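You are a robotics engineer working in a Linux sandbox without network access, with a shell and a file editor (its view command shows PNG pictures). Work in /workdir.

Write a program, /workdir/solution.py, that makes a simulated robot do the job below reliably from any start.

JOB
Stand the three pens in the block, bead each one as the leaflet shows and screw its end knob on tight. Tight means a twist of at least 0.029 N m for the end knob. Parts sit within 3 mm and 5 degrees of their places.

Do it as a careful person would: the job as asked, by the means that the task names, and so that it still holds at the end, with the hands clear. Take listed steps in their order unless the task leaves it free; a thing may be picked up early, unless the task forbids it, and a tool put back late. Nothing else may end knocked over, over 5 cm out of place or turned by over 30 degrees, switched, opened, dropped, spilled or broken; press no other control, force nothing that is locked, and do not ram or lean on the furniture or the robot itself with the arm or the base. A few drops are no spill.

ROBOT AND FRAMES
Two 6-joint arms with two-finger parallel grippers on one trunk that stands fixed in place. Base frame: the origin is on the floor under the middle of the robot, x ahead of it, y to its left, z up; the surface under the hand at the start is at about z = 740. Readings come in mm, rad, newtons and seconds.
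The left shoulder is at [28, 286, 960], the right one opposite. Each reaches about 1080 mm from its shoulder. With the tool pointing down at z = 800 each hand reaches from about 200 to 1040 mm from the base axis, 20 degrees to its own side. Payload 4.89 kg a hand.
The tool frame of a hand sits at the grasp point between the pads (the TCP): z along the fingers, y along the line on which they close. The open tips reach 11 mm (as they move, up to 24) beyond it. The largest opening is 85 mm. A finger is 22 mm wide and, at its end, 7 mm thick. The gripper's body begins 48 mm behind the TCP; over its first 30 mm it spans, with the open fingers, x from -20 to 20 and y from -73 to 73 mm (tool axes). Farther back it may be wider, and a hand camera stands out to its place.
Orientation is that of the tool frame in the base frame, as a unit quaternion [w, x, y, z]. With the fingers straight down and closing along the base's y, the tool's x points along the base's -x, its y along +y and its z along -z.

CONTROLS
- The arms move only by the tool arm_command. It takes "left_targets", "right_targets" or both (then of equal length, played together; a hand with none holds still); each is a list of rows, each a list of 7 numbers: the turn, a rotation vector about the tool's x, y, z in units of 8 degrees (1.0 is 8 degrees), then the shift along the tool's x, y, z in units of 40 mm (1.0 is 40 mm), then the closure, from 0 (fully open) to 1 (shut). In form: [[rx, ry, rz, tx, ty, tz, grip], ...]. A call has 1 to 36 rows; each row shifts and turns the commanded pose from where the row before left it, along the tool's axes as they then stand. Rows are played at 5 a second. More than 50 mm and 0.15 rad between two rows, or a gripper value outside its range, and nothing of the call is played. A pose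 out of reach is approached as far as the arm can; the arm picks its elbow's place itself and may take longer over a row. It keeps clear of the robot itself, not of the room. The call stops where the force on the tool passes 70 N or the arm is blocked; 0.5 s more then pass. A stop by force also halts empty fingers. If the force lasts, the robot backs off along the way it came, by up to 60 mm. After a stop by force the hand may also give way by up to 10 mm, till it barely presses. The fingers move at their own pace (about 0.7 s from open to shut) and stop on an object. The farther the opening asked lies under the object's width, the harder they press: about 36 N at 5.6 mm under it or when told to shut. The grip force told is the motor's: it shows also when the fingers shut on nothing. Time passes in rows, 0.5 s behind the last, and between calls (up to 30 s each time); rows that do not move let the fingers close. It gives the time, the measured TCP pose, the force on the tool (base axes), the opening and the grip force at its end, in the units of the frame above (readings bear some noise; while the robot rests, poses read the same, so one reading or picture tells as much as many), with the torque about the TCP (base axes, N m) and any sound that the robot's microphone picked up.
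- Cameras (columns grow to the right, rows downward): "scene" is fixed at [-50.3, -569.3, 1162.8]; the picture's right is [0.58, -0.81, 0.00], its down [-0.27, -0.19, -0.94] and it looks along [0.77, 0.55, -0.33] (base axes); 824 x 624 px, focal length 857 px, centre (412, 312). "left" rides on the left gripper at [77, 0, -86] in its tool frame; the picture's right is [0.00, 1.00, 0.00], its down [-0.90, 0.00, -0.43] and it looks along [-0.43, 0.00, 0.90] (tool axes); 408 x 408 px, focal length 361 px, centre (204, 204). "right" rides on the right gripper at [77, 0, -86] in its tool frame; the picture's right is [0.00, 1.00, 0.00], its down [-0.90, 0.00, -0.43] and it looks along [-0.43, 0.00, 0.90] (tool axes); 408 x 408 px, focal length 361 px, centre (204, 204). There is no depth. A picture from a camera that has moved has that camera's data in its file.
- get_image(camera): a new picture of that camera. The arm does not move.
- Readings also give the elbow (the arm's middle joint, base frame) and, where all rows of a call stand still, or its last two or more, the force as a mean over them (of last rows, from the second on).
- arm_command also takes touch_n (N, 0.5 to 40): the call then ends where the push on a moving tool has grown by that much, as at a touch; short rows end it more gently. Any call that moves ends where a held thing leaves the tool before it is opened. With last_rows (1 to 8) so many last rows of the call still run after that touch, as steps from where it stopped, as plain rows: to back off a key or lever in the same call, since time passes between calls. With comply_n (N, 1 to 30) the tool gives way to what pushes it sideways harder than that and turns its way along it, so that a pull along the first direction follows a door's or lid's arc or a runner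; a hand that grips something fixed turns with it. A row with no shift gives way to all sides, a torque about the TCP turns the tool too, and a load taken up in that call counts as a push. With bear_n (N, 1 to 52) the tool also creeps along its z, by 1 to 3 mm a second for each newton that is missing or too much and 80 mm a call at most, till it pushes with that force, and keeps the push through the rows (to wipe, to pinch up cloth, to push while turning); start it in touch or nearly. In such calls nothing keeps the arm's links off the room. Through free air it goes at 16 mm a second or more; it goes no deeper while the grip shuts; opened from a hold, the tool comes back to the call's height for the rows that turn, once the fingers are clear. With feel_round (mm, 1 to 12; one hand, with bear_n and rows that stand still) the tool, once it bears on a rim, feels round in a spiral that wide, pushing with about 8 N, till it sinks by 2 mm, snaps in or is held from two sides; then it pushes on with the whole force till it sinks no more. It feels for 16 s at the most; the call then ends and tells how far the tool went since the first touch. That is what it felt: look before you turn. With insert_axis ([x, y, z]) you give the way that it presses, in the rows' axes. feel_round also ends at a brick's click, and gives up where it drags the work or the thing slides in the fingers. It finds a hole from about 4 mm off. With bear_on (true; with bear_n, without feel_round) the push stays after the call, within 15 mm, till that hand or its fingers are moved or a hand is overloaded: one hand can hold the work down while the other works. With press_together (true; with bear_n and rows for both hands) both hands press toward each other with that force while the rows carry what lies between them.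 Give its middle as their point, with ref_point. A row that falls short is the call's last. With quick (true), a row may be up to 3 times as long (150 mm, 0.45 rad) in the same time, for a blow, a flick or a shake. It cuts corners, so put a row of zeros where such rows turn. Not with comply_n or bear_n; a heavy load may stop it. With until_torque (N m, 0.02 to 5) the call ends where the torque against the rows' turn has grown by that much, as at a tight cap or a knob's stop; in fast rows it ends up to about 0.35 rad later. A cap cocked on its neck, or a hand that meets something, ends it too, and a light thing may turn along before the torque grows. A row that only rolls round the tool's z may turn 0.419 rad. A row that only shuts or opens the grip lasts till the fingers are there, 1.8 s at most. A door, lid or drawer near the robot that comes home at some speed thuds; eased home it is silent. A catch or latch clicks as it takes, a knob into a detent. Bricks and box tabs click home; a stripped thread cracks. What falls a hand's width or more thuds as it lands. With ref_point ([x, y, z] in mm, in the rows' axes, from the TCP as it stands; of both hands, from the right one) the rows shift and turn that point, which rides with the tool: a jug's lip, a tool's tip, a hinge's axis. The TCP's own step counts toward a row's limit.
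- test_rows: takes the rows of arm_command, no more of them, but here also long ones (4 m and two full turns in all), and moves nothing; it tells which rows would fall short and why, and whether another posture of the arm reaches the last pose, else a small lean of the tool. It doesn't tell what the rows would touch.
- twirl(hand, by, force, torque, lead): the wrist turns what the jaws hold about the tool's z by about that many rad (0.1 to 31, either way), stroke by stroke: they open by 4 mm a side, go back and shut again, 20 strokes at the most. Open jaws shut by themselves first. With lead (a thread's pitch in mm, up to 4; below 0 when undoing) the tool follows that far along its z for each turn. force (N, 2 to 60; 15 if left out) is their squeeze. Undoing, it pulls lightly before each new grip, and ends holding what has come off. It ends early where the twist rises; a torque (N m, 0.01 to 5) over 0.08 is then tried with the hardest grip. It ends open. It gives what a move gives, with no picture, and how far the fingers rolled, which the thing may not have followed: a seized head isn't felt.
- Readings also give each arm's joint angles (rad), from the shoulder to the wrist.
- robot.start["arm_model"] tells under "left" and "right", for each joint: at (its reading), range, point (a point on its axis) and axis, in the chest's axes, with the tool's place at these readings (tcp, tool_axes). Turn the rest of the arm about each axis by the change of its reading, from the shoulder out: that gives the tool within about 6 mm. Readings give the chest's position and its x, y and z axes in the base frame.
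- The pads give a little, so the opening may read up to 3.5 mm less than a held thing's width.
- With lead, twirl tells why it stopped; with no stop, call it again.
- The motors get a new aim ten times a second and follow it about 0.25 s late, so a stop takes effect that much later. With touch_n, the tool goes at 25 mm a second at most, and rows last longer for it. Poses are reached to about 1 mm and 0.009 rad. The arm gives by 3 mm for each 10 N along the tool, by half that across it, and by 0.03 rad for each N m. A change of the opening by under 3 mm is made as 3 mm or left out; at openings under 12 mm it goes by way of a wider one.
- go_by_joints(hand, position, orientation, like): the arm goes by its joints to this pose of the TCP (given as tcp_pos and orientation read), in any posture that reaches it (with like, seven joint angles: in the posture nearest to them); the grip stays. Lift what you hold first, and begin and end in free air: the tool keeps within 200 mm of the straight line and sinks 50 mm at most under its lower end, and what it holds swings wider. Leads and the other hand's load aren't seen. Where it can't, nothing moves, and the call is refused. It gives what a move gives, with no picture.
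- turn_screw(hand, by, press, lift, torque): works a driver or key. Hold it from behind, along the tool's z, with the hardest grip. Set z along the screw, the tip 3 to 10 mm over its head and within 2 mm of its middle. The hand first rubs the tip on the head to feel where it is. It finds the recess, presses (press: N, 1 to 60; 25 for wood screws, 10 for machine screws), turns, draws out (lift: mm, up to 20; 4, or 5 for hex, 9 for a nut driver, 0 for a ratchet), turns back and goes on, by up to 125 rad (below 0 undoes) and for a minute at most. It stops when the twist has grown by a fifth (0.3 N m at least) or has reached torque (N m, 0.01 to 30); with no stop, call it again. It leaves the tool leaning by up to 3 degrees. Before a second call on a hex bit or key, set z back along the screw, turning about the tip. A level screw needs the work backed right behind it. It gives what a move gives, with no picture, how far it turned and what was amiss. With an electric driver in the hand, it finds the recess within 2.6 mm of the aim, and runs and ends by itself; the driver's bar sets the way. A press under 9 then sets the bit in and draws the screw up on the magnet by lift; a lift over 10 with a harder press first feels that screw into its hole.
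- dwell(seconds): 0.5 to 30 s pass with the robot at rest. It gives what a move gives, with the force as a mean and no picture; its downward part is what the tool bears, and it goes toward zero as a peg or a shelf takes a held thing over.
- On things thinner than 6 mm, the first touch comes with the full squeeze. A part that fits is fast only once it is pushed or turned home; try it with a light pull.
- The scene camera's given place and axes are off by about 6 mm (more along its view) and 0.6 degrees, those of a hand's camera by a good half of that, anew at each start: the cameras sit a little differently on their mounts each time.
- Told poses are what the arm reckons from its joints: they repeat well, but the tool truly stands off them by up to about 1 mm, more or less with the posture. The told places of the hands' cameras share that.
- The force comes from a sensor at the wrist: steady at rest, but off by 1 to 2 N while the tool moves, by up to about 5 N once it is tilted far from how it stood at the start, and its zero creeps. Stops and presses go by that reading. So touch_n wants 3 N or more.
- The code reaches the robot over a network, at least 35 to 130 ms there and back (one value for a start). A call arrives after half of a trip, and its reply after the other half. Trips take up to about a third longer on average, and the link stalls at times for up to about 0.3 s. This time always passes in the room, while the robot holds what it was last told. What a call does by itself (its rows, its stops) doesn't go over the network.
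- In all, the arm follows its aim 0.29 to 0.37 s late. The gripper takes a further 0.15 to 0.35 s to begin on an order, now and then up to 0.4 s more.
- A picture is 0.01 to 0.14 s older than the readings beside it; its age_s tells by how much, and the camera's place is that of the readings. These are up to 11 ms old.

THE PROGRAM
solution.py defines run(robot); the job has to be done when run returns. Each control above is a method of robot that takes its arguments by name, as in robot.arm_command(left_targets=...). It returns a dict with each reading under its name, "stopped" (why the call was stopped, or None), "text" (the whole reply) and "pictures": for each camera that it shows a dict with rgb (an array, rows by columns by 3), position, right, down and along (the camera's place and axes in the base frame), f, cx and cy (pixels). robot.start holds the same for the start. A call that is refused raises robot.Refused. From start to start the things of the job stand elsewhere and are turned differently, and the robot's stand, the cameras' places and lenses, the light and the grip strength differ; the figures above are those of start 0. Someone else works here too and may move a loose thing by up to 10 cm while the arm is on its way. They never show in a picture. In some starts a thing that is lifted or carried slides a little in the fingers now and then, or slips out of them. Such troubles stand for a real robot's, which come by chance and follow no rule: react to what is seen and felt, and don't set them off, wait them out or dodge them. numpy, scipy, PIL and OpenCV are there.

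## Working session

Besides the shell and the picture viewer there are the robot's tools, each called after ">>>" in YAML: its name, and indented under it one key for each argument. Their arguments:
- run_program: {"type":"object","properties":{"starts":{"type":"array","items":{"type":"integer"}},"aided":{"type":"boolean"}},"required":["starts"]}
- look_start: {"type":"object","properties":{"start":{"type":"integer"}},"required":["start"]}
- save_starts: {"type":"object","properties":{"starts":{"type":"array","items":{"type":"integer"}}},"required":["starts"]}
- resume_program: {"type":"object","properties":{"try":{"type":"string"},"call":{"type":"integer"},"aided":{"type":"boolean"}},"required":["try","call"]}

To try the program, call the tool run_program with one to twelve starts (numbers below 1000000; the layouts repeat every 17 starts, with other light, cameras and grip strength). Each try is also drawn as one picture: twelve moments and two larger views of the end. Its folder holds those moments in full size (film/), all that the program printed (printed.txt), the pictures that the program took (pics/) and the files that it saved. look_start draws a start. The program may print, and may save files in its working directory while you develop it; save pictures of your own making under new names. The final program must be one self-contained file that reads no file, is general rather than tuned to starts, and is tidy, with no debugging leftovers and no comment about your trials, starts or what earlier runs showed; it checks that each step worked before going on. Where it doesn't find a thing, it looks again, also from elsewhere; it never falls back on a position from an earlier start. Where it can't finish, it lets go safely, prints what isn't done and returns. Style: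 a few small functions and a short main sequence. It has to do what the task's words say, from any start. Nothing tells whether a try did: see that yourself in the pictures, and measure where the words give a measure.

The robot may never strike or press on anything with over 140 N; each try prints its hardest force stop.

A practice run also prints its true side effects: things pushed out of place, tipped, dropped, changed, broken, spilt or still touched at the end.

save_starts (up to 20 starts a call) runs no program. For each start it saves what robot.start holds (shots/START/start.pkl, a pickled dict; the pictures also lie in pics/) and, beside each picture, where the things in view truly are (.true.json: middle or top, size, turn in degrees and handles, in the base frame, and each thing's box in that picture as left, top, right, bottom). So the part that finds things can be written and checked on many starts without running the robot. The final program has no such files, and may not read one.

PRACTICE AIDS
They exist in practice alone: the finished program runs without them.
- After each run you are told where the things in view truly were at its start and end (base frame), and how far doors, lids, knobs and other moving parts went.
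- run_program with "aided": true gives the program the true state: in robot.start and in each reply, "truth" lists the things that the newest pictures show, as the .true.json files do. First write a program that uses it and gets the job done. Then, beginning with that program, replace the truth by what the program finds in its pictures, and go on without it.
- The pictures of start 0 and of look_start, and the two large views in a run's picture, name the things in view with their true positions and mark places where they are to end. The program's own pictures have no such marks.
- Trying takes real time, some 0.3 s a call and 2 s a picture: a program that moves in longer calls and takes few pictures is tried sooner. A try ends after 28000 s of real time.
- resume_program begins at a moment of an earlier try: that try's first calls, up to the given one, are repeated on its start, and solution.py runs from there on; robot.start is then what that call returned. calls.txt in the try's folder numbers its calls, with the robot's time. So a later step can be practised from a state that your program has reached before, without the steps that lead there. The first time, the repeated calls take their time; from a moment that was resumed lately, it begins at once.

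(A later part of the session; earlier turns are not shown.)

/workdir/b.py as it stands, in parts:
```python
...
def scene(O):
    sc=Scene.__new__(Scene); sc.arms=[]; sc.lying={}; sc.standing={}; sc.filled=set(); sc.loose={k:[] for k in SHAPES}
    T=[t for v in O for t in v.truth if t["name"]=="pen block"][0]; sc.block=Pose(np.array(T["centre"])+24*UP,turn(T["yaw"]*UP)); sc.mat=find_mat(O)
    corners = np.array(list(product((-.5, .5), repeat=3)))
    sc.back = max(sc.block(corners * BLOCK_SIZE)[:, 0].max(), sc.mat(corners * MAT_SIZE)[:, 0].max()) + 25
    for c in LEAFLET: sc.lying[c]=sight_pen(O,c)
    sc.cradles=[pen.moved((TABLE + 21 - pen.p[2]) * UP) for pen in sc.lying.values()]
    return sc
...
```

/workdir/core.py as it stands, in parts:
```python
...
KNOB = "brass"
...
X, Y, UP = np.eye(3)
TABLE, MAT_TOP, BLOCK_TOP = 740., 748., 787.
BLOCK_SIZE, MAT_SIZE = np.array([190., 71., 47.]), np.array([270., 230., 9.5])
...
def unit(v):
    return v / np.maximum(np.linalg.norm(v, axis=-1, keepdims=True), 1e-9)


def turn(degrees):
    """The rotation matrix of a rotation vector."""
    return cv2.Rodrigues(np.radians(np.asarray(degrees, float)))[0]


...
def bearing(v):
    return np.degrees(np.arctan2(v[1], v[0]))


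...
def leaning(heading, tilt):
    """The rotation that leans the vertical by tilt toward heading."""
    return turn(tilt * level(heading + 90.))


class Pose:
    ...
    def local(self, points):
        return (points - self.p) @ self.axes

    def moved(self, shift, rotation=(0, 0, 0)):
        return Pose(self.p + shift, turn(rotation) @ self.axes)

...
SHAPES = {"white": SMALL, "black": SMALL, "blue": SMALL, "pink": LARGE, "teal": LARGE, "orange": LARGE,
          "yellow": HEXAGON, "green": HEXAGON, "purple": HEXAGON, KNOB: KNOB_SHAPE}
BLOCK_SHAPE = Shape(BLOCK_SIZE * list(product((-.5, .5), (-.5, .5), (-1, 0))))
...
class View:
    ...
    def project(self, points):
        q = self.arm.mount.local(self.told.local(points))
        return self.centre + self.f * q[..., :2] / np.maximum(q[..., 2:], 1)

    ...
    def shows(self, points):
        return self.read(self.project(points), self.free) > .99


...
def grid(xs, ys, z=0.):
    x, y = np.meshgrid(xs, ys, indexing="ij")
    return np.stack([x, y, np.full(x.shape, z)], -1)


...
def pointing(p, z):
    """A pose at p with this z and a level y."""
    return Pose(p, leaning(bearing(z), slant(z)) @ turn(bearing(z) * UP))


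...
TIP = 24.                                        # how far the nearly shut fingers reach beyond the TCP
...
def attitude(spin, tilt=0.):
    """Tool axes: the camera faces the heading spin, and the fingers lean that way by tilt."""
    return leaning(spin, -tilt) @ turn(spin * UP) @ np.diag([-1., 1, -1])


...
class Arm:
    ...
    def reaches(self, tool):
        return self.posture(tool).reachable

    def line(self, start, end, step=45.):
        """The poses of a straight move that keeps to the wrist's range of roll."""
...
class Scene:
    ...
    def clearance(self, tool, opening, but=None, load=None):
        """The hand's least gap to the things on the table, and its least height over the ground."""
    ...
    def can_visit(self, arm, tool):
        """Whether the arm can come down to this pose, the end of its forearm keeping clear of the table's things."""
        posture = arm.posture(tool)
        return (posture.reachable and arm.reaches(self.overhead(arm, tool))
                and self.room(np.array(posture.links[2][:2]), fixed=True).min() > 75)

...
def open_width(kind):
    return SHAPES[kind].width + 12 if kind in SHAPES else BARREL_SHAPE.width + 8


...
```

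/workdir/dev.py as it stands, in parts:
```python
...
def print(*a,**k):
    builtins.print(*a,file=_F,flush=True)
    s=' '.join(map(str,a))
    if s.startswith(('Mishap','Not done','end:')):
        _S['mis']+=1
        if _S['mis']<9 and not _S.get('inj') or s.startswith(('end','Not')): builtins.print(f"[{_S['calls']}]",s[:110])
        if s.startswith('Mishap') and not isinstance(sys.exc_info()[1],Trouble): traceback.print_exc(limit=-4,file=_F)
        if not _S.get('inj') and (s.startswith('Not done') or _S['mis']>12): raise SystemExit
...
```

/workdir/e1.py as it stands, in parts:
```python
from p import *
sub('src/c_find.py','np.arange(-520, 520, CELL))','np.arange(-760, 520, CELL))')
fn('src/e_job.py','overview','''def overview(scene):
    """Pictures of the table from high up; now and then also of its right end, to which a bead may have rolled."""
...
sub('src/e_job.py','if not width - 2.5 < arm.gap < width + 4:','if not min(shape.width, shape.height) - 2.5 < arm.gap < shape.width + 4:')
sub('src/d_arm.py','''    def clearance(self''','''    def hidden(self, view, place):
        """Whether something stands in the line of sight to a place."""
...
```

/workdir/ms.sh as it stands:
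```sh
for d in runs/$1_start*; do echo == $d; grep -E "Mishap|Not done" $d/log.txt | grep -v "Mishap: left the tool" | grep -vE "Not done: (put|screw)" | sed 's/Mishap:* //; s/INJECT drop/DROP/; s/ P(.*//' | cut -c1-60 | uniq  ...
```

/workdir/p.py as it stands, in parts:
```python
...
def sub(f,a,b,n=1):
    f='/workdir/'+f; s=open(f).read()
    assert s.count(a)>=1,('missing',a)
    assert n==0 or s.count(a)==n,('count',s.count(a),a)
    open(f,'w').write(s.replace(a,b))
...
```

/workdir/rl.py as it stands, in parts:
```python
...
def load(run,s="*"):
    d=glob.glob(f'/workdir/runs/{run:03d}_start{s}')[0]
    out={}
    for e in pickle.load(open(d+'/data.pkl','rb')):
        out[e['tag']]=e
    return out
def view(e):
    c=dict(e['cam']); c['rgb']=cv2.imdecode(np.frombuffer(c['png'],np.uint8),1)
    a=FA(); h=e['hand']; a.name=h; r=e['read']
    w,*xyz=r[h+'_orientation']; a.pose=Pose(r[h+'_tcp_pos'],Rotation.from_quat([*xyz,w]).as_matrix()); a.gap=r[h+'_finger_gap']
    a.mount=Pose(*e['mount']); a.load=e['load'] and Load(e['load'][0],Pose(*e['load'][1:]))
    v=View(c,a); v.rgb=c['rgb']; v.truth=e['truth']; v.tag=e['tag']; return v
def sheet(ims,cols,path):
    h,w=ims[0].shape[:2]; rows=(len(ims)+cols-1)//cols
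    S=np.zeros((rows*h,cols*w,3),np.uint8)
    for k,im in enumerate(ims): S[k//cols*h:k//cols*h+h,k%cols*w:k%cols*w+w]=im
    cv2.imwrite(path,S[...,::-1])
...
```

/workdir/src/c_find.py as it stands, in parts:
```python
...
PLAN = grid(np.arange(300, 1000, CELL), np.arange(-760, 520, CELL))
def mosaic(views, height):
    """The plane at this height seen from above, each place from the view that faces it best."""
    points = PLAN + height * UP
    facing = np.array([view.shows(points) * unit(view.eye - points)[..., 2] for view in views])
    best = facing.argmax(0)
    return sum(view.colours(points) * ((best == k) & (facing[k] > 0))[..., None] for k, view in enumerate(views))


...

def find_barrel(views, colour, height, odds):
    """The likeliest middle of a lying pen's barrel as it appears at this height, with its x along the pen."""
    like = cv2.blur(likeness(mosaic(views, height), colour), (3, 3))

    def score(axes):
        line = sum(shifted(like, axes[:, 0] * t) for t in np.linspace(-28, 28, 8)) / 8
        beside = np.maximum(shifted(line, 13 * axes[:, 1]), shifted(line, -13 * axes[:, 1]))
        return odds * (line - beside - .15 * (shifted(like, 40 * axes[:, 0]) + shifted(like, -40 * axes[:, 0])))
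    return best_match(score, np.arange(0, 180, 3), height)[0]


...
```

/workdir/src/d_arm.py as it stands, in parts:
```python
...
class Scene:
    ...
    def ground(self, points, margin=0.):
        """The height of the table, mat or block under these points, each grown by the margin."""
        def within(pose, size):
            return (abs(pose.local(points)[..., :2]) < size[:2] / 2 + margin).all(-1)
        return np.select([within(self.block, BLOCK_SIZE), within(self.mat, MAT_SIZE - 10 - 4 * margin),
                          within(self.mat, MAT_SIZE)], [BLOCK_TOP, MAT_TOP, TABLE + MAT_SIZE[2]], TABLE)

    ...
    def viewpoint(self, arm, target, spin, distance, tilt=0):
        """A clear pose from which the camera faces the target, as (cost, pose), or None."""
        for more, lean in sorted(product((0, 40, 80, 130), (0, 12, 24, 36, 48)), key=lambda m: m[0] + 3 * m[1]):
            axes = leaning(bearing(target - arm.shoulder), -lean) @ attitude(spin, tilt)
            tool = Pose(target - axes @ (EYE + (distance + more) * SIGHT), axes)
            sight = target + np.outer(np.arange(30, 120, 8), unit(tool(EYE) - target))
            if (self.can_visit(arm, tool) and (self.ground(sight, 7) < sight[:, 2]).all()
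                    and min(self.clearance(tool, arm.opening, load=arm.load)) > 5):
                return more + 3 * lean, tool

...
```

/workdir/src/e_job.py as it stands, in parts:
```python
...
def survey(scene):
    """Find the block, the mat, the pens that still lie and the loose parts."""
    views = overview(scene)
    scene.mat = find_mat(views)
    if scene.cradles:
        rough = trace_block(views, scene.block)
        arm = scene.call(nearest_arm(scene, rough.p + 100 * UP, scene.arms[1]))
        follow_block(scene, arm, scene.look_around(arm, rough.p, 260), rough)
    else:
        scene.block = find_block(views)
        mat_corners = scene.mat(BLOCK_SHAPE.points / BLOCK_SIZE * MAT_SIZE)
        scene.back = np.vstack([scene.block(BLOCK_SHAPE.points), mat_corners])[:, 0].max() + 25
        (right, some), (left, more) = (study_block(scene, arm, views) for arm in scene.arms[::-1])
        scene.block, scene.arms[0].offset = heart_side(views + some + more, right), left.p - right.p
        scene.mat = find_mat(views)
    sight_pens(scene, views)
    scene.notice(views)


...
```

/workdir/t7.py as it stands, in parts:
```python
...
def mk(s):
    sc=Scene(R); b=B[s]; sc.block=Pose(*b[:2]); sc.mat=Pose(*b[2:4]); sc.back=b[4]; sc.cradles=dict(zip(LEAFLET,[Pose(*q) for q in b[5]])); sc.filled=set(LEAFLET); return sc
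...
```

>>> run_program:
  starts: [5,9,11,16]
  aided: true

```text
start 5: the program ran to its end; ended at 3363 s after 1484 calls; force stops 0; side effects: pen bead big pink on the floor; pen bead small black on the floor; picture: runs/030_start5/film.png
truly, at the start (base frame, mm): pen block middle [760.0, 93.0, 763.0], turned -128.0 degrees; beadable pen middle [739.0, 296.0, 761.0], turned -80.0 degrees; small bead middle [734.0, -190.0, 755.0], turned -145.0 degrees; large bead middle [639.0, -51.0, 757.0], turned -88.0 degrees; hexagon bead middle [682.0, -224.0, 755.0], turned 88.0 degrees; beadable pen middle [749.0, 243.0, 761.0], turned -80.0 degrees; hexagon bead middle [674.0, -84.0, 755.0], turned -170.0 degrees; large bead middle [685.0, -164.0, 757.0], turned 88.0 degrees; small bead middle [653.0, -166.0, 755.0], turned -171.0 degrees; beadable pen middle [730.0, 347.0, 761.0], turned -80.0 degrees; large bead middle [609.0, -215.0, 757.0], turned -67.0 degrees; small bead middle [700.0, -23.0, 747.0], turned 177.0 degrees; hexagon bead middle [757.0, -22.0, 747.0], turned 173.0 degrees; end knob middle [567.0, -99.0, 755.0], turned 88.0 degrees; end knob middle [565.0, -159.0, 755.0], turned 88.0 degrees; end knob middle [562.0, -219.0, 755.0], turned 88.0 degrees
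truly, at the end (base frame, mm): pen block middle [761.0, 94.0, 763.0], turned -128.0 degrees; hexagon bead middle [682.0, -224.0, 755.0], turned 88.0 degrees; small bead middle [418.0, -90.0, 7.0], turned -54.0 degrees; beadable pen middle [723.0, 45.0, 814.0], turned -114.0 degrees; large bead middle [722.0, 45.0, 838.0], turned -22.0 degrees; small bead middle [723.0, 45.0, 854.0], turned -85.0 degrees; hexagon bead middle [723.0, 45.0, 868.0], turned 44.0 degrees; end knob middle [567.0, -99.0, 755.0], turned 88.0 degrees; end knob middle [723.0, 45.0, 882.0], turned 117.0 degrees; end knob middle [562.0, -219.0, 755.0], turned 88.0 degrees; bead board middle [660.0, -163.0, 744.0], turned -92.0 degrees; pen rest middle [723.0, 292.0, 751.0], turned -80.0 degrees; heart block middle [810.0, -385.0, 756.0], turned -82.0 degrees
[792] Not done: thread the pink bead on the pink pen.
[1026] Not done: thread the purple bead on the pink pen.
[1269] Not done: thread the black bead on the teal pen.
[1378] Not done: put a knob on the pink pen.
[1378] Not done: screw the pink pen's knob tight.
[1378] Not done: put a knob on the teal pen.
[1378] Not done: screw the teal pen's knob tight.
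[1484] end: clock 3363.2 calls 1484 pics 490 cpu 212 tight 1

start 9: the program ran to its end; ended at 3174 s after 1381 calls; force stops 0; side effects: none; picture: runs/030_start9/film.png
truly, at the start (base frame, mm): pen block middle [664.0, -29.0, 763.0], turned 180.0 degrees; beadable pen middle [676.0, 184.0, 761.0], turned -68.0 degrees; small bead middle [686.0, -378.0, 755.0], turned 85.0 degrees; large bead middle [498.0, -197.0, 757.0], turned -171.0 degrees; hexagon bead middle [615.0, -376.0, 755.0], turned 144.0 degrees; beadable pen middle [696.0, 135.0, 761.0], turned -68.0 degrees; hexagon bead middle [699.0, -220.0, 755.0], turned -106.0 degrees; large bead middle [632.0, -313.0, 757.0], turned 85.0 degrees; small bead middle [478.0, -328.0, 755.0], turned -60.0 degrees; beadable pen middle [656.0, 232.0, 761.0], turned -68.0 degrees; large bead middle [543.0, -351.0, 757.0], turned -149.0 degrees; small bead middle [551.0, -231.0, 755.0], turned -24.0 degrees; hexagon bead middle [692.0, -318.0, 755.0], turned 85.0 degrees; end knob middle [518.0, -243.0, 755.0], turned 85.0 degrees; end knob middle [513.0, -302.0, 755.0], turned 85.0 degrees; end knob middle [507.0, -362.0, 755.0], turned 85.0 degrees
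truly, at the end (base frame, mm): pen block middle [660.0, -78.0, 763.0], turned -167.0 degrees; small bead middle [900.0, -521.0, 747.0], turned -97.0 degrees; large bead middle [499.0, -196.0, 757.0], turned -171.0 degrees; hexagon bead middle [617.0, -375.0, 755.0], turned 144.0 degrees; beadable pen middle [660.0, -78.0, 814.0], turned -128.0 degrees; hexagon bead middle [659.0, -79.0, 836.0], turned -148.0 degrees; large bead middle [659.0, -79.0, 852.0], turned 143.0 degrees; small bead middle [659.0, -79.0, 868.0], turned -97.0 degrees; beadable pen middle [600.0, -90.0, 814.0], turned -126.0 degrees; large bead middle [600.0, -89.0, 838.0], turned -43.0 degrees; small bead middle [600.0, -89.0, 854.0], turned 53.0 degrees; hexagon bead middle [600.0, -88.0, 868.0], turned 99.0 degrees; end knob middle [659.0, -78.0, 882.0], turned -79.0 degrees; end knob middle [514.0, -302.0, 755.0], turned 85.0 degrees; end knob middle [561.0, -117.0, 746.0], turned -67.0 degrees; pen rest middle [661.0, 179.0, 751.0], turned -68.0 degrees
[435] Not done: thread the white bead on the pink pen.
[576] Not done: thread the pink bead on the pink pen.
[708] Not done: thread the purple bead on the pink pen.
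[879] Not done: put a knob on the pink pen.
[879] Not done: screw the pink pen's knob tight.
[1376] Not done: put a knob on the black pen.
[1376] Not done: screw the black pen's knob tight.
[1381] end: clock 3173.7 calls 1381 pics 457 cpu 195 tight 1

start 11: the program ran to its end; ended at 3297 s after 1455 calls; force stops 0; side effects: none; picture: runs/030_start11/film.png
truly, at the start (base frame, mm): pen block middle [729.0, -69.0, 763.0], turned 35.0 degrees; beadable pen middle [676.0, 129.0, 761.0], turned -109.0 degrees; small bead middle [654.0, -334.0, 755.0], turned 160.0 degrees; large bead middle [712.0, -255.0, 757.0], turned 86.0 degrees; hexagon bead middle [703.0, -375.0, 755.0], turned 86.0 degrees; beadable pen middle [659.0, 79.0, 761.0], turned -109.0 degrees; hexagon bead middle [771.0, -233.0, 755.0], turned 40.0 degrees; large bead middle [584.0, -269.0, 757.0], turned 92.0 degrees; small bead middle [544.0, -196.0, 747.0], turned 134.0 degrees; beadable pen middle [693.0, 179.0, 761.0], turned -109.0 degrees; large bead middle [548.0, -351.0, 757.0], turned -17.0 degrees; small bead middle [762.0, -277.0, 755.0], turned 119.0 degrees; hexagon bead middle [631.0, -287.0, 755.0], turned -62.0 degrees; end knob middle [627.0, -181.0, 747.0], turned 63.0 degrees; end knob middle [588.0, -306.0, 755.0], turned 86.0 degrees; end knob middle [583.0, -366.0, 755.0], turned 86.0 degrees
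truly, at the end (base frame, mm): pen block middle [729.0, -70.0, 763.0], turned 36.0 degrees; beadable pen middle [679.0, -106.0, 814.0], turned -129.0 degrees; small bead middle [679.0, -106.0, 836.0], turned -124.0 degrees; large bead middle [824.0, -65.0, 750.0], turned -59.0 degrees; hexagon bead middle [703.0, -375.0, 755.0], turned 86.0 degrees; beadable pen middle [729.0, -71.0, 814.0], turned -123.0 degrees; hexagon bead middle [729.0, -72.0, 836.0], turned 102.0 degrees; large bead middle [729.0, -72.0, 852.0], turned 140.0 degrees; small bead middle [729.0, -72.0, 868.0], turned 25.0 degrees; beadable pen middle [780.0, -35.0, 814.0], turned -135.0 degrees; large bead middle [780.0, -36.0, 838.0], turned -80.0 degrees; small bead middle [780.0, -36.0, 854.0], turned -18.0 degrees; hexagon bead middle [779.0, -37.0, 868.0], turned -82.0 degrees; end knob middle [729.0, -72.0, 882.0], turned -40.0 degrees; end knob middle [780.0, -37.0, 882.0], turned 60.0 degrees; end knob middle [584.0, -366.0, 755.0], turned 86.0 degrees
[598] Not done: thread the pink bead on the pink pen.
[940] Not done: thread the purple bead on the pink pen.
[1096] Not done: put a knob on the pink pen.
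[1096] Not done: screw the pink pen's knob tight.
[1455] end: clock 3296.9 calls 1455 pics 448 cpu 197 tight 2

start 16: the program ran to its end; ended at 2442 s after 1102 calls; force stops 0; side effects: none; picture: runs/030_start16/film.png
truly, at the start (base frame, mm): pen block middle [753.0, -57.0, 763.0], turned -155.0 degrees; beadable pen middle [751.0, 243.0, 761.0], turned -54.0 degrees; small bead middle [578.0, -308.0, 747.0], turned -142.0 degrees; large bead middle [570.0, -171.0, 749.0], turned 76.0 degrees; hexagon bead middle [728.0, -331.0, 755.0], turned -165.0 degrees; beadable pen middle [783.0, 200.0, 761.0], turned -54.0 degrees; hexagon bead middle [780.0, -188.0, 755.0], turned -98.0 degrees; large bead middle [750.0, -266.0, 757.0], turned 92.0 degrees; small bead middle [690.0, -268.0, 755.0], turned 92.0 degrees; beadable pen middle [721.0, 285.0, 761.0], turned -54.0 degrees; large bead middle [692.0, -328.0, 757.0], turned 92.0 degrees; small bead middle [741.0, -183.0, 755.0], turned 16.0 degrees; hexagon bead middle [784.0, -322.0, 755.0], turned 53.0 degrees; end knob middle [627.0, -210.0, 755.0], turned 92.0 degrees; end knob middle [630.0, -270.0, 755.0], turned 92.0 degrees; end knob middle [629.0, -322.0, 755.0], turned 180.0 degrees
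truly, at the end (base frame, mm): pen block middle [753.0, -56.0, 763.0], turned -155.0 degrees; beadable pen middle [809.0, -30.0, 814.0], turned -115.0 degrees; small bead middle [809.0, -30.0, 836.0], turned -100.0 degrees; large bead middle [809.0, -30.0, 852.0], turned 12.0 degrees; hexagon bead middle [809.0, -30.0, 868.0], turned -82.0 degrees; beadable pen middle [753.0, -57.0, 814.0], turned -111.0 degrees; hexagon bead middle [753.0, -57.0, 836.0], turned -82.0 degrees; large bead middle [754.0, -57.0, 852.0], turned -9.0 degrees; small bead middle [719.0, -121.0, 747.0], turned 42.0 degrees; beadable pen middle [697.0, -83.0, 814.0], turned -115.0 degrees; large bead middle [697.0, -83.0, 838.0], turned 103.0 degrees; small bead middle [807.0, -118.0, 748.0], turned 124.0 degrees; hexagon bead middle [784.0, -322.0, 755.0], turned 53.0 degrees; end knob middle [627.0, -210.0, 755.0], turned 92.0 degrees; end knob middle [630.0, -270.0, 755.0], turned 92.0 degrees; end knob middle [809.0, -30.0, 882.0], turned -138.0 degrees
[651] Not done: thread the blue bead on the black pen.
[949] Not done: thread the black bead on the teal pen.
[949] Not done: thread the green bead on the black pen.
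[1096] Not done: put a knob on the teal pen.
[1096] Not done: screw the teal pen's knob tight.
[1096] Not done: put a knob on the black pen.
[1096] Not done: screw the black pen's knob tight.
[1102] end: clock 2442.4 calls 1102 pics 363 cpu 157 tight 1
```

```bash
cd /workdir && sh ms.sh 030; grep -h "leant" runs/030*/log.txt | head; grep -l Traceback runs/030*/log.txt
```

```text
== runs/030_start11
DROP orange|DROP pink|6 there is no room to take the pink part|Not done: thread the pink bead on the pink pen.|DROP blue|2 the fingers touched something on the way to the blue|there is no room to take the blue part|the fingers touched something on the way to the blue|Not done: thread the purple bead on the pink pen.|DROP green|DROP brass|
== runs/030_start16
DROP teal|DROP blue|no loose blue part is found|2 there is no room to take the blue part|no loose blue part is found|2 there is no room to take the blue part|Not done: thread the blue bead on the black pen.|DROP black|2 there is no room to take the black part|no loose black part is found|2 there is no room to take the black part|no loose black part is found|Not done: thread the black bead on the teal pen.|Not done: thread the green bead on the black pen.|
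== runs/030_start5
DROP white|DROP yellow|DROP orange|DROP pink|6 no loose pink part is found|Not done: thread the pink bead on the pink pen.|DROP teal|DROP blue|Not done: thread the purple bead on the pink pen.|DROP black|6 no loose black part is found|Not done: thread the black bead on the teal pen.|DROP green|
== runs/030_start9
INJECT shove 60|the hole for the teal pen is not where it was|DROP white|6 no loose white part is found|Not done: thread the white bead on the pink pen.|DROP yellow|Not done: thread the pink bead on the pink pen.|DROP blue|Not done: thread the purple bead on the pink pen.|DROP black|DROP green|2 DROP brass|6 there is no room to take the brass part|
```

```bash
cd /workdir && for s in 11 16 9; do echo == $s; grep -B2 "no room to take" runs/030_start$s/log.txt | grep measure_part | cut -c1-150; grep measure_block runs/030_start$s/log.txt | tail -1; done; cat t16.py | head -40; grep -n -B8 "no loose" runs/030_start16/log.txt | grep -E "shows|measure_part" | head; grep -B9 "touched something on the way to the blue" runs/030_start11/log.txt | cut -c1-170 | head -40
```

```text
== 11
  [pic126] measure_part P([824.8, -65.6, 750.5] sl76.6 b37) q0.83 true large bead d[0.8, -0.6, 0.5] T103
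  [pic143] measure_part P([825.1, -65.5, 750.2] sl74.5 b43) q0.82 true large bead d[1.1, -0.5, 0.2] T103
  [pic160] measure_part P([825.0, -65.6, 750.5] sl73.9 b37) q0.85 true large bead d[1.0, -0.6, 0.5] T103
  [pic179] measure_part P([825.1, -65.5, 750.3] sl74.9 b35) q0.83 true large bead d[1.1, -0.5, 0.3] T103
  [pic196] measure_part P([825.1, -65.7, 750.3] sl73.9 b37) q0.85 true large bead d[1.1, -0.7, 0.3] T103
  [pic213] measure_part P([825.1, -65.5, 750.2] sl73.5 b30) q0.86 true large bead d[1.1, -0.5, 0.2] T103
  [pic282] measure_part P([814.5, -88.6, 748.2] sl57.7 b-56) q0.75 true small bead d[0.5, -0.6, 0.2] T60
  [pic448] measure_block P([730.4, -70.2, 787.1] sl0.0 b0) q0.29
== 16
  [pic162] measure_part P([746.2, -107.0, 747.2] sl3.3 b-32) q0.66 true small bead d[0.2, 1.0, 0.2] T180
  [pic179] measure_part P([746.2, -106.8, 747.0] sl3.0 b-82) q0.67 true small bead d[0.2, 1.2, -0.0] T180
  [pic212] measure_part P([746.3, -107.0, 747.6] sl3.3 b-32) q0.63 true small bead d[0.3, 1.0, 0.6] T180
  [pic229] measure_part P([746.1, -106.9, 746.7] sl4.7 b-65) q0.69 true small bead d[0.1, 1.1, -0.3] T180
  [pic260] measure_part P([720.2, -119.7, 747.1] sl4.4 b-50) q0.88 true small bead d[1.2, 1.3, 0.1] T180
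  [pic277] measure_part P([720.0, -119.8, 747.2] sl2.1 b-85) q0.82 true small bead d[1.0, 1.2, 0.2] T180
  [pic310] measure_part P([720.2, -119.7, 747.2] sl1.5 b-30) q0.84 true small bead d[1.2, 1.3, 0.2] T180
  [pic327] measure_part P([719.9, -119.7, 747.3] sl3.3 b-32) q0.84 true small bead d[0.9, 1.3, 0.3] T180
  [pic363] measure_block P([753.4, -56.2, 787.3] sl0.0 b0) q0.28
== 9
  [pic370] measure_part P([562.2, -117.3, 746.4] sl90.1 b-151) q0.57 true end knob d[1.2, -0.3, 0.4] T90
  [pic387] measure_part P([562.2, -117.2, 746.2] sl89.7 b-151) q0.53 true end knob d[1.2, -0.2, 0.2] T90
  [pic404] measure_part P([562.1, -117.3, 746.7] sl90.4 b-151) q0.57 true end knob d[1.1, -0.3, 0.7] T90
  [pic423] measure_part P([562.3, -117.3, 746.4] sl90.0 b-151) q0.53 true end knob d[1.3, -0.3, 0.4] T90
  [pic440] measure_part P([562.2, -117.2, 746.5] sl89.9 b-151) q0.54 true end knob d[1.2, -0.2, 0.5] T90
  [pic457] measure_part P([562.2, -117.3, 746.5] sl90.0 b-151) q0.59 true end knob d[1.2, -0.3, 0.5] T90
  [pic454] measure_block P([659.5, -78.9, 787.0] sl0.0 b0) q0.45
from t7 import *
from collections import Counter
def why(sc,kind,part):
    shape=SHAPES[kind]; depth = TIP + 1.5 - (part.p[2] - part(shape.points)[:, 2].min())
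    for arm in sc.arms:
      for tilt in (0,20,-20):
        C=Counter(); best=-99
        for spin,offset in product(np.arange(0,360,15),(0,3,-3,6,-6)):
            axes = attitude(bearing(part.z) + spin, tilt); tool = Pose(part.p - axes @ (offset, 0, depth), axes)
            if not arm.reaches(tool): C['reach']+=1; continue
            if not sc.can_visit(arm,tool): C['visit']+=1; continue
            room,height=sc.clearance(tool,open_width(kind),but=part.p); tool=tool.moved(max(0,1.2-height)*UP)
            if tool.local(part.p)[2]>TIP-2.8: C['shallow']+=1; continue
            best=max(best,room); C['room' if room<0 else 'ok']+=1
        print(arm.name,tilt,dict(C),round(best,1))
sc=mk(14); sc.block=Pose((669.8,128.2,787),turn(-158*UP)); print(sc.back)
why(sc,KNOB,pointing(np.array([807.7,-1.6,746.5]),level(-152)))
sc=mk(13); why(sc,'pink',pointing(np.array([634.0, 58.7, 796.8]),UP)); print(sc.block.local(np.array([634.0, 58.7, 796.8])))
for sc,kind,part in ((sc,'pink',pointing(np.array([634.0, 58.7, 796.8]),UP)),(mk(14),KNOB,pointing(np.array([807.7,-1.6,746.5]),level(-152)))):
    for arm in sc.arms:
        t=time.time(); tool=part_grasp(sc,arm,kind,part); print(arm.name,slant(-tool.z),bearing(tool.x),tool.local(part.p),sc.clearance(tool,open_width(kind),part.p),time.time()-t)
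149-  [pic132] shows blue 3 False q0.22
150-  [405 pic132] !measure_part: the blue part is not where it seemed to be q0.26
183-  [pic182] shows blue 3 False q0.16
184-  [530 pic182] !measure_part: the blue part is not where it seemed to be q0.20
267-  [pic280] shows black 3 False q0.16
268-  [795 pic280] !measure_part: the black part is not where it seemed to be q0.21
301-  [pic330] shows black 3 False q0.18
302-  [919 pic330] !measure_part: the black part is not where it seemed to be q0.22
  [pic238] find_mat P([682.0, -314.0, 748.0] sl0.0 b0)
  [pic238] trace_block P([730.4, -70.2, 787.1] sl0.0 b0)
  [pic241] measure_block P([730.4, -70.2, 787.1] sl0.0 b0) q0.40
[681 t1530 pic241] thread_part  black blue
  [pic244] shows blue 3 True q0.74
  [pic244] measure_part P([814.2, -88.6, 748.1] sl55.6 b-55) q0.79 true small bead d[0.2, -0.6, 0.1] T60
[689 t1553 pic244] take  R blue P([814.2, -88.6, 748.1] sl55.6 b-55) P([814.0, -88.3, 766.9] sl160.0 b-55)
  [pic245] shows blue 1 False q0.04
    <693> r [814.1, -87.3, 795.7] F[-0.6, -1.2, 1.6] Tz0.04 g28.3 j1.281 7 (right force on the tool changed by as much as was asked; 
Mishap: the fingers touched something on the way to the blue
--
  [pic256] find_mat P([682.0, -314.0, 748.0] sl0.0 b0)
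  [pic256] trace_block P([730.4, -70.2, 787.1] sl0.0 b0)
  [pic259] measure_block P([730.4, -70.2, 787.1] sl0.0 b0) q0.40
[729 t1638 pic259] thread_part  black blue
  [pic262] shows blue 3 True q0.72
  [pic262] measure_part P([814.6, -88.4, 748.2] sl60.9 b-55) q0.75 true small bead d[0.6, -0.4, 0.2] T60
[737 t1662 pic262] take  R blue P([814.6, -88.4, 748.2] sl60.9 b-55) P([814.3, -88.1, 766.9] sl160.0 b-55)
  [pic263] shows blue 1 False q0.01
    <741> r [814.6, -86.9, 795.6] F[-0.3, -2.3, 3.2] Tz0.08 g28.1 j1.297 7 (right force on the tool changed by as much as was asked; 
Mishap: the fingers touched something on the way to the blue
--
  [pic293] find_mat P([682.0, -314.0, 748.0] sl0.0 b0)
  [pic293] trace_block P([730.4, -70.2, 787.1] sl0.0 b0)
  [pic296] measure_block P([730.4, -70.2, 787.1] sl0.0 b0) q0.39
[823 t1847 pic296] thread_part  black blue
  [pic299] shows blue 3 True q0.69
  [pic299] measure_part P([814.3, -88.4, 748.4] sl56.4 b-55) q0.75 true small bead d[0.3, -0.4, 0.4] T60
[831 t1870 pic299] take  R blue P([814.3, -88.4, 748.4] sl56.4 b-55) P([814.1, -88.1, 767.0] sl160.0 b-55)
  [pic300] shows blue 1 False q0.00
    <835> r [813.9, -86.9, 795.8] F[-0.1, -1.6, 1.4] Tz0.06 g27.6 j1.295 7 (right force on the tool changed by as much as was asked; 
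Mishap: the fingers touched something on the way to the blue
```

```bash
cd /workdir && cat > t23.py <<'E'
from t7 import *
from collections import Counter
def why(sc,kind,part,tilts=(0,20,-20,35,-35)):
    shape=SHAPES[kind]; depth = TIP + 1.5 - (part.p[2] - part(shape.points)[:, 2].min())
    print(kind,'back',round(sc.back),'local',np.round(sc.block.local(part.p),1),'blockx',round(bearing(sc.block.x)))
    for arm in sc.arms:
      for tilt in tilts:
        C=Counter(); best=(-99,)
        for spin,offset in product(np.arange(0,360,15),(0,3,-3,6,-6)):
            axes = attitude(bearing(part.z) + spin, tilt); tool = Pose(part.p - axes @ (offset, 0, depth), axes)
            if not arm.reaches(tool): C['reach']+=1; continue
            if not sc.can_visit(arm,tool): C['visit']+=1; continue
            room,height=sc.clearance(tool,open_width(kind),but=part.p); tool=tool.moved(max(0,1.2-height)*UP)
            if tool.local(part.p)[2]>TIP-2.8: C['shallow']+=1; best=max(best,(-50,round(room,1),round(height,1))); continue
            best=max(best,(round(room,1),round(bearing(part.z)+spin)%360,offset)); C['room' if room<0 else 'ok']+=1
        print('  ',arm.name,tilt,dict(C),best)
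def P(p,sl,b): return pointing(np.array(p,float),leaning(b,sl)@UP)
CASES=[(11,None,'pink',P([825,-65.5,750.3],74,37)),(11,None,'blue',P([814.3,-88.4,748.3],57,-55)),(16,None,'blue',P([746.2,-107,747.2],3,-32)),(16,None,'black',P([720.2,-119.7,747.1],3,-50)),
 (9,Pose((659.5,-78.9,787),turn(-167*UP)),KNOB,P([562.2,-117.3,746.4],90,-151))]
if __name__=='__main__':
  for s,b,k,p in CASES:
    sc=mk(s); sc.block=b or sc.block; why(sc,k,p)
E
python t23.py; python - <<'E'
import json,glob
print({t['name'] for f in glob.glob('/workdir/shots/*/pics/*.true.json') for t in (lambda d: d if isinstance(d,list) else d.get('things',[]))(json.load(open(f)))})
E
```

```text
pink back 852 local [ 80.6 -52.2 -36.7] blockx 35
   left 0 {'visit': 105, 'reach': 15} (-99,)
   left 20 {'shallow': 50, 'visit': 10, 'reach': 60} (-50, np.float64(-7.7), np.float64(-16.7))
   left -20 {'reach': 75, 'visit': 10, 'shallow': 35} (-50, np.float64(-7.7), np.float64(-16.7))
   left 35 {'visit': 18, 'reach': 60, 'shallow': 42} (-50, np.float64(-10.0), np.float64(-32.7))
   left -35 {'reach': 75, 'visit': 18, 'shallow': 27} (-50, np.float64(-10.2), np.float64(-21.1))
   right 0 {'shallow': 102, 'room': 8, 'reach': 10} (np.float64(-11.3), 322, 6)
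   right 20 {'shallow': 63, 'room': 4, 'visit': 27, 'reach': 26} (np.float64(-32.3), 112, -6)
   right -20 {'reach': 36, 'visit': 17, 'shallow': 63, 'room': 4} (np.float64(-30.4), 307, 0)
   right 35 {'shallow': 35, 'visit': 39, 'room': 1, 'reach': 45} (np.float64(-41.1), 112, -6)
   right -35 {'reach': 55, 'visit': 29, 'shallow': 35, 'room': 1} (np.float64(-41.1), 292, 6)
blue back 852 local [ 58.7 -64.8 -38.7] blockx 35
   left 0 {'visit': 105, 'reach': 15} (-99,)
   left 20 {'shallow': 48, 'room': 2, 'visit': 10, 'reach': 60} (np.float64(-4.0), 305, 3)
   left -20 {'reach': 75, 'visit': 10, 'shallow': 33, 'room': 2} (np.float64(-9.4), 125, -6)
   left 35 {'shallow': 50, 'visit': 10, 'reach': 60} (-50, np.float64(-10.4), np.float64(-20.1))
   left -35 {'reach': 75, 'visit': 10, 'shallow': 35} (-50, np.float64(-10.4), np.float64(-20.1))
   right 0 {'room': 30, 'shallow': 80, 'reach': 10} (np.float64(-7.2), 275, 6)
   right 20 {'shallow': 69, 'room': 18, 'visit': 18, 'reach': 15} (np.float64(-4.0), 305, 3)
   right -20 {'room': 18, 'shallow': 59, 'visit': 24, 'reach': 19} (np.float64(-9.4), 125, -6)
   right 35 {'visit': 18, 'shallow': 51, 'room': 11, 'reach': 40} (np.float64(-3.2), 80, 3)
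   right -35 {'room': 11, 'shallow': 41, 'visit': 18, 'reach': 50} (np.float64(-3.2), 260, -3)
blue back 887 local [ 27.3  42.4 -39.8] blockx -155
   left 0 {'shallow': 105, 'reach': 15} (-50, np.float64(-2.9), np.float64(-44.8))
   left 20 {'shallow': 70, 'visit': 10, 'reach': 40} (-50, np.float64(-11.4), np.float64(-43.4))
   left -20 {'reach': 55, 'visit': 10, 'shallow': 55} (-50, np.float64(-11.4), np.float64(-43.4))
   left 35 {'shallow': 60, 'visit': 10, 'reach': 50} (-50, np.float64(-17.2), np.float64(-41.0))
   left -35 {'reach': 65, 'visit': 10, 'shallow': 45} (-50, np.float64(-17.2), np.float64(-41.0))
   right 0 {'shallow': 105, 'reach': 15} (-50, np.float64(-2.9), np.float64(-44.8))
   right 20 {'shallow': 105, 'reach': 15} (-50, np.float64(-0.5), np.float64(-42.8))
   right -20 {'shallow': 105, 'reach': 15} (-50, np.float64(-0.5), np.float64(-42.8))
   right 35 {'shallow': 90, 'visit': 14, 'reach': 16} (-50, np.float64(-1.1), np.float64(-43.1))
   right -35 {'shallow': 75, 'visit': 20, 'reach': 25} (-50, np.float64(-1.1), np.float64(-43.1))
black back 887 local [ 56.2  43.  -39.9] blockx -155
   left 0 {'shallow': 105, 'reach': 15} (-50, np.float64(-3.2), np.float64(-20.9))
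   left 20 {'shallow': 75, 'visit': 12, 'reach': 33} (-50, np.float64(-11.1), np.float64(-35.1))
   left -20 {'reach': 43, 'visit': 12, 'shallow': 65} (-50, np.float64(-11.1), np.float64(-35.1))
   left 35 {'shallow': 65, 'visit': 9, 'reach': 46} (-50, np.float64(-17.3), np.float64(-37.1))
   left -35 {'reach': 59, 'visit': 9, 'shallow': 52} (-50, np.float64(-17.3), np.float64(-37.1))
   right 0 {'shallow': 105, 'reach': 15} (-50, np.float64(-3.2), np.float64(-20.9))
   right 20 {'shallow': 105, 'reach': 15} (-50, np.float64(1.1), np.float64(-42.9))
   right -20 {'shallow': 110, 'reach': 10} (-50, np.float64(-8.3), np.float64(-42.9))
   right 35 {'shallow': 100, 'reach': 20} (-50, np.float64(0.5), np.float64(-41.1))
   right -35 {'shallow': 87, 'visit': 18, 'reach': 15} (-50, np.float64(0.5), np.float64(-41.1))
brass back 784 local [103.4  15.5 -40.6] blockx -167
   left 0 {'shallow': 110, 'reach': 10} (-50, np.float64(-5.5), np.float64(-13.6))
   left 20 {'shallow': 105, 'reach': 15} (-50, np.float64(2.1), np.float64(-3.2))
   left -20 {'shallow': 110, 'reach': 10} (-50, np.float64(-4.9), np.float64(-43.9))
   left 35 {'shallow': 95, 'visit': 5, 'reach': 20} (-50, np.float64(1.7), np.float64(-41.0))
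   left -35 {'shallow': 85, 'visit': 25, 'reach': 10} (-50, np.float64(1.7), np.float64(-41.0))
   right 0 {'reach': 15, 'shallow': 105} (-50, np.float64(-6.9), np.float64(-44.6))
   right 20 {'reach': 15, 'shallow': 105} (-50, np.float64(2.1), np.float64(-3.2))
   right -20 {'reach': 10, 'shallow': 110} (-50, np.float64(-4.9), np.float64(-43.9))
   right 35 {'reach': 20, 'shallow': 100} (-50, np.float64(1.7), np.float64(-41.0))
   right -35 {'reach': 10, 'shallow': 110} (-50, np.float64(-2.3), np.float64(-43.1))
{'end knob', 'small bead', 'beadable pen', 'large bead', 'pen block', 'hexagon bead'}
```

```bash
cd /workdir && ls runs | cut -d_ -f1 | sort | uniq -c | tail -12; ls -d runs/02[2-8]* | tr '\n' ' '; cat > t24.py <<'E'
from rl import *
import os,t7
got={}
for d in sorted(glob.glob('runs/0[12]*_start*'))[::-1]:
    r,s=int(d[5:8]),int(d.split('start')[1])
    if s%17 not in got and r!=29 and os.path.exists(d+'/data.pkl') and r>=18: got[s%17]=(r,s)
ims=[]
P=grid(np.arange(1100,350,-3.),np.arange(520,-620,-3.))
for l in sorted(got):
    L=load(*got[l]); V=[view(L[k]) for k in range(1,9)]
    pts=P+TABLE*UP
    facing = np.array([v.shows(pts) * unit(v.eye - pts)[..., 2] for v in V]); best=facing.argmax(0)
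    im=sum(cv2.remap(v.rgb,v.project(pts).astype('f'),None,cv2.INTER_LINEAR)*((best==k)&(facing[k]>0))[...,None] for k,v in enumerate(V)).astype('B')
    b=t7.B[l][4]; r=int((1100-b)/3); im=np.ascontiguousarray(im); cv2.line(im,(0,r),(400,r),(255,0,0),1); cv2.putText(im,f'{l} {b:.0f}',(3,14),0,.5,(255,255,0),1)
    ims.append(im)
sheet(ims,4,'v/a.png')
E
python t24.py
```

```text
      4 019
      1 020
      8 021
     10 022
      1 023
     12 024
      8 025
      8 026
      6 027
      5 028
      4 029
      4 030
runs/022_start12 runs/022_start13 runs/022_start14 runs/022_start15 runs/022_start16 runs/022_start17 runs/022_start19 runs/022_start20 runs/022_start22 runs/022_start9 runs/023_start16 runs/024_start15 runs/024_start16 runs/024_start26 runs/024_start30 runs/024_start32 runs/024_start33 runs/024_start35 runs/024_start38 runs/024_start40 runs/024_start41 runs/024_start42 runs/024_start44 runs/025_start0 runs/025_start1 runs/025_start2 runs/025_start3 runs/025_start4 runs/025_start5 runs/025_start6 runs/025_start7 runs/026_start0 runs/026_start10 runs/026_start11 runs/026_start12 runs/026_start2 runs/026_start5 runs/026_start8 runs/026_start9 runs/027_start0 runs/027_start13 runs/027_start14 runs/027_start3 runs/027_start4 runs/027_start7 runs/028_start1 runs/028_start11 runs/028_start16 runs/028_start5 runs/028_start9 
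```

View /workdir/v/a.png

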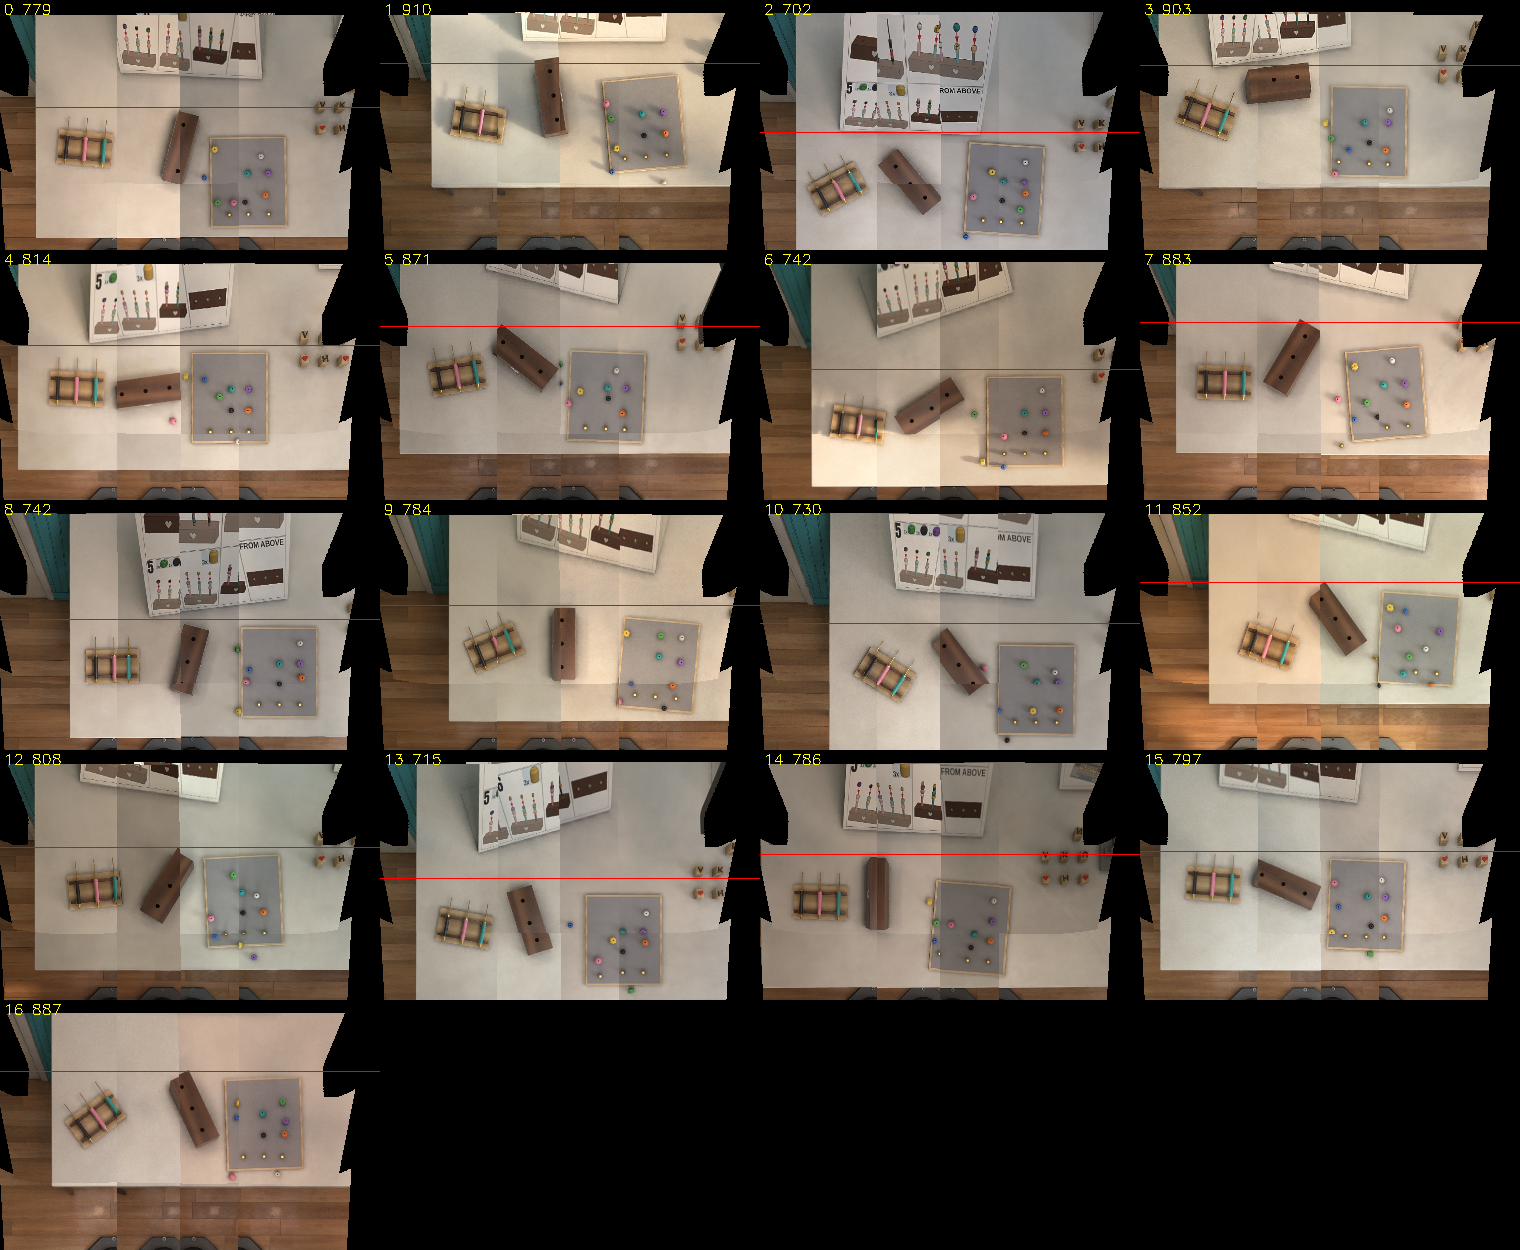

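```bash
cd /workdir && cat > e2.py <<'E'
from p import *
sub('src/c_find.py','''def find_barrel(''','''def find_leaflet(views, least):
    """An x, no less than the given one, that is safely short of where the leaflet's print begins."""
    x, y, _ = np.moveaxis(PLAN, -1, 0)
    ink = cv2.morphologyEx(mosaic(views, TABLE)[..., 0], cv2.MORPH_BLACKHAT, np.ones((9, 9))) > .2
    return max(least, x[ink & (x > least + 10) & (abs(y) < 300)].min(initial=x.max()) - 40)


def find_barrel(''')
sub('src/e_job.py','''        scene.back = np.vstack([scene.block(BLOCK_SHAPE.points), mat_corners])[:, 0].max() + 25
''','''        scene.back = find_leaflet(views, np.vstack([scene.block(BLOCK_SHAPE.points), mat_corners])[:, 0].max() + 25)
''')
sub('src/d_arm.py','within(self.block, BLOCK_SIZE), within','within(self.block, BLOCK_SIZE - 6), within')
sub('src/d_arm.py','self.ground(sight, 7)','self.ground(sight, 10)')
E
python e2.py && python mk.py && cat > t25.py <<'E'
from rl import *
import os,t7,pickle
res={}; got={}
for d in sorted(glob.glob('runs/0[123]*_start*'))[::-1]:
    r,s=int(d[5:8]),int(d.split('start')[1])
    if r>=18 and r!=29 and os.path.exists(d+'/data.pkl'):
        L=load(r,s)
        if len(L)<20: continue
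        V=[view(L[k]) for k in range(1,9)]; l=s%17
        res.setdefault(l,[]).append(round(find_leaflet(V,t7.B[l][4]))); got.setdefault(l,V)
ims=[]
P=grid(np.arange(1100,350,-3.),np.arange(520,-620,-3.))
for l in sorted(got):
    print(l,round(t7.B[l][4]),res[l]); V=got[l]
    pts=P+TABLE*UP
    facing = np.array([v.shows(pts) * unit(v.eye - pts)[..., 2] for v in V]); best=facing.argmax(0)
    im=sum(cv2.remap(v.rgb,v.project(pts).astype('f'),None,cv2.INTER_LINEAR)*((best==k)&(facing[k]>0))[...,None] for k,v in enumerate(V)).astype('B')
    b=max(res[l]); r=int((1100-b)/3); im=np.ascontiguousarray(im); cv2.line(im,(0,r),(400,r),(255,0,0),1); cv2.putText(im,f'{l} {b:.0f}',(3,14),0,.5,(255,255,0),1)
    ims.append(im[:170])
sheet(ims,4,'v/a.png'); pickle.dump({l:min(v) for l,v in res.items()},open('backs.pkl','wb'))
E
python t25.py
```

```text
0 779 [820, 822, 822, 820]
1 910 [910, 910, 922, 910, 910, 910]
2 702 [702, 702, 702, 702, 702]
3 903 [903, 903, 903, 903, 903]
4 814 [814, 814, 814, 814, 814, 814]
5 871 [898, 898, 898, 898, 900, 900, 898]
6 742 [798, 796, 796]
7 883 [883, 883, 910, 883, 883]
8 742 [742, 742, 742]
9 784 [840, 838, 838, 838, 840]
10 730 [760, 760, 760]
11 852 [914, 912, 912, 914]
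12 808 [902, 902]
13 715 [750, 758, 752]
14 786 [798, 800]
15 797 [898, 900, 898]
16 887 [958, 958, 958, 958, 958]
```

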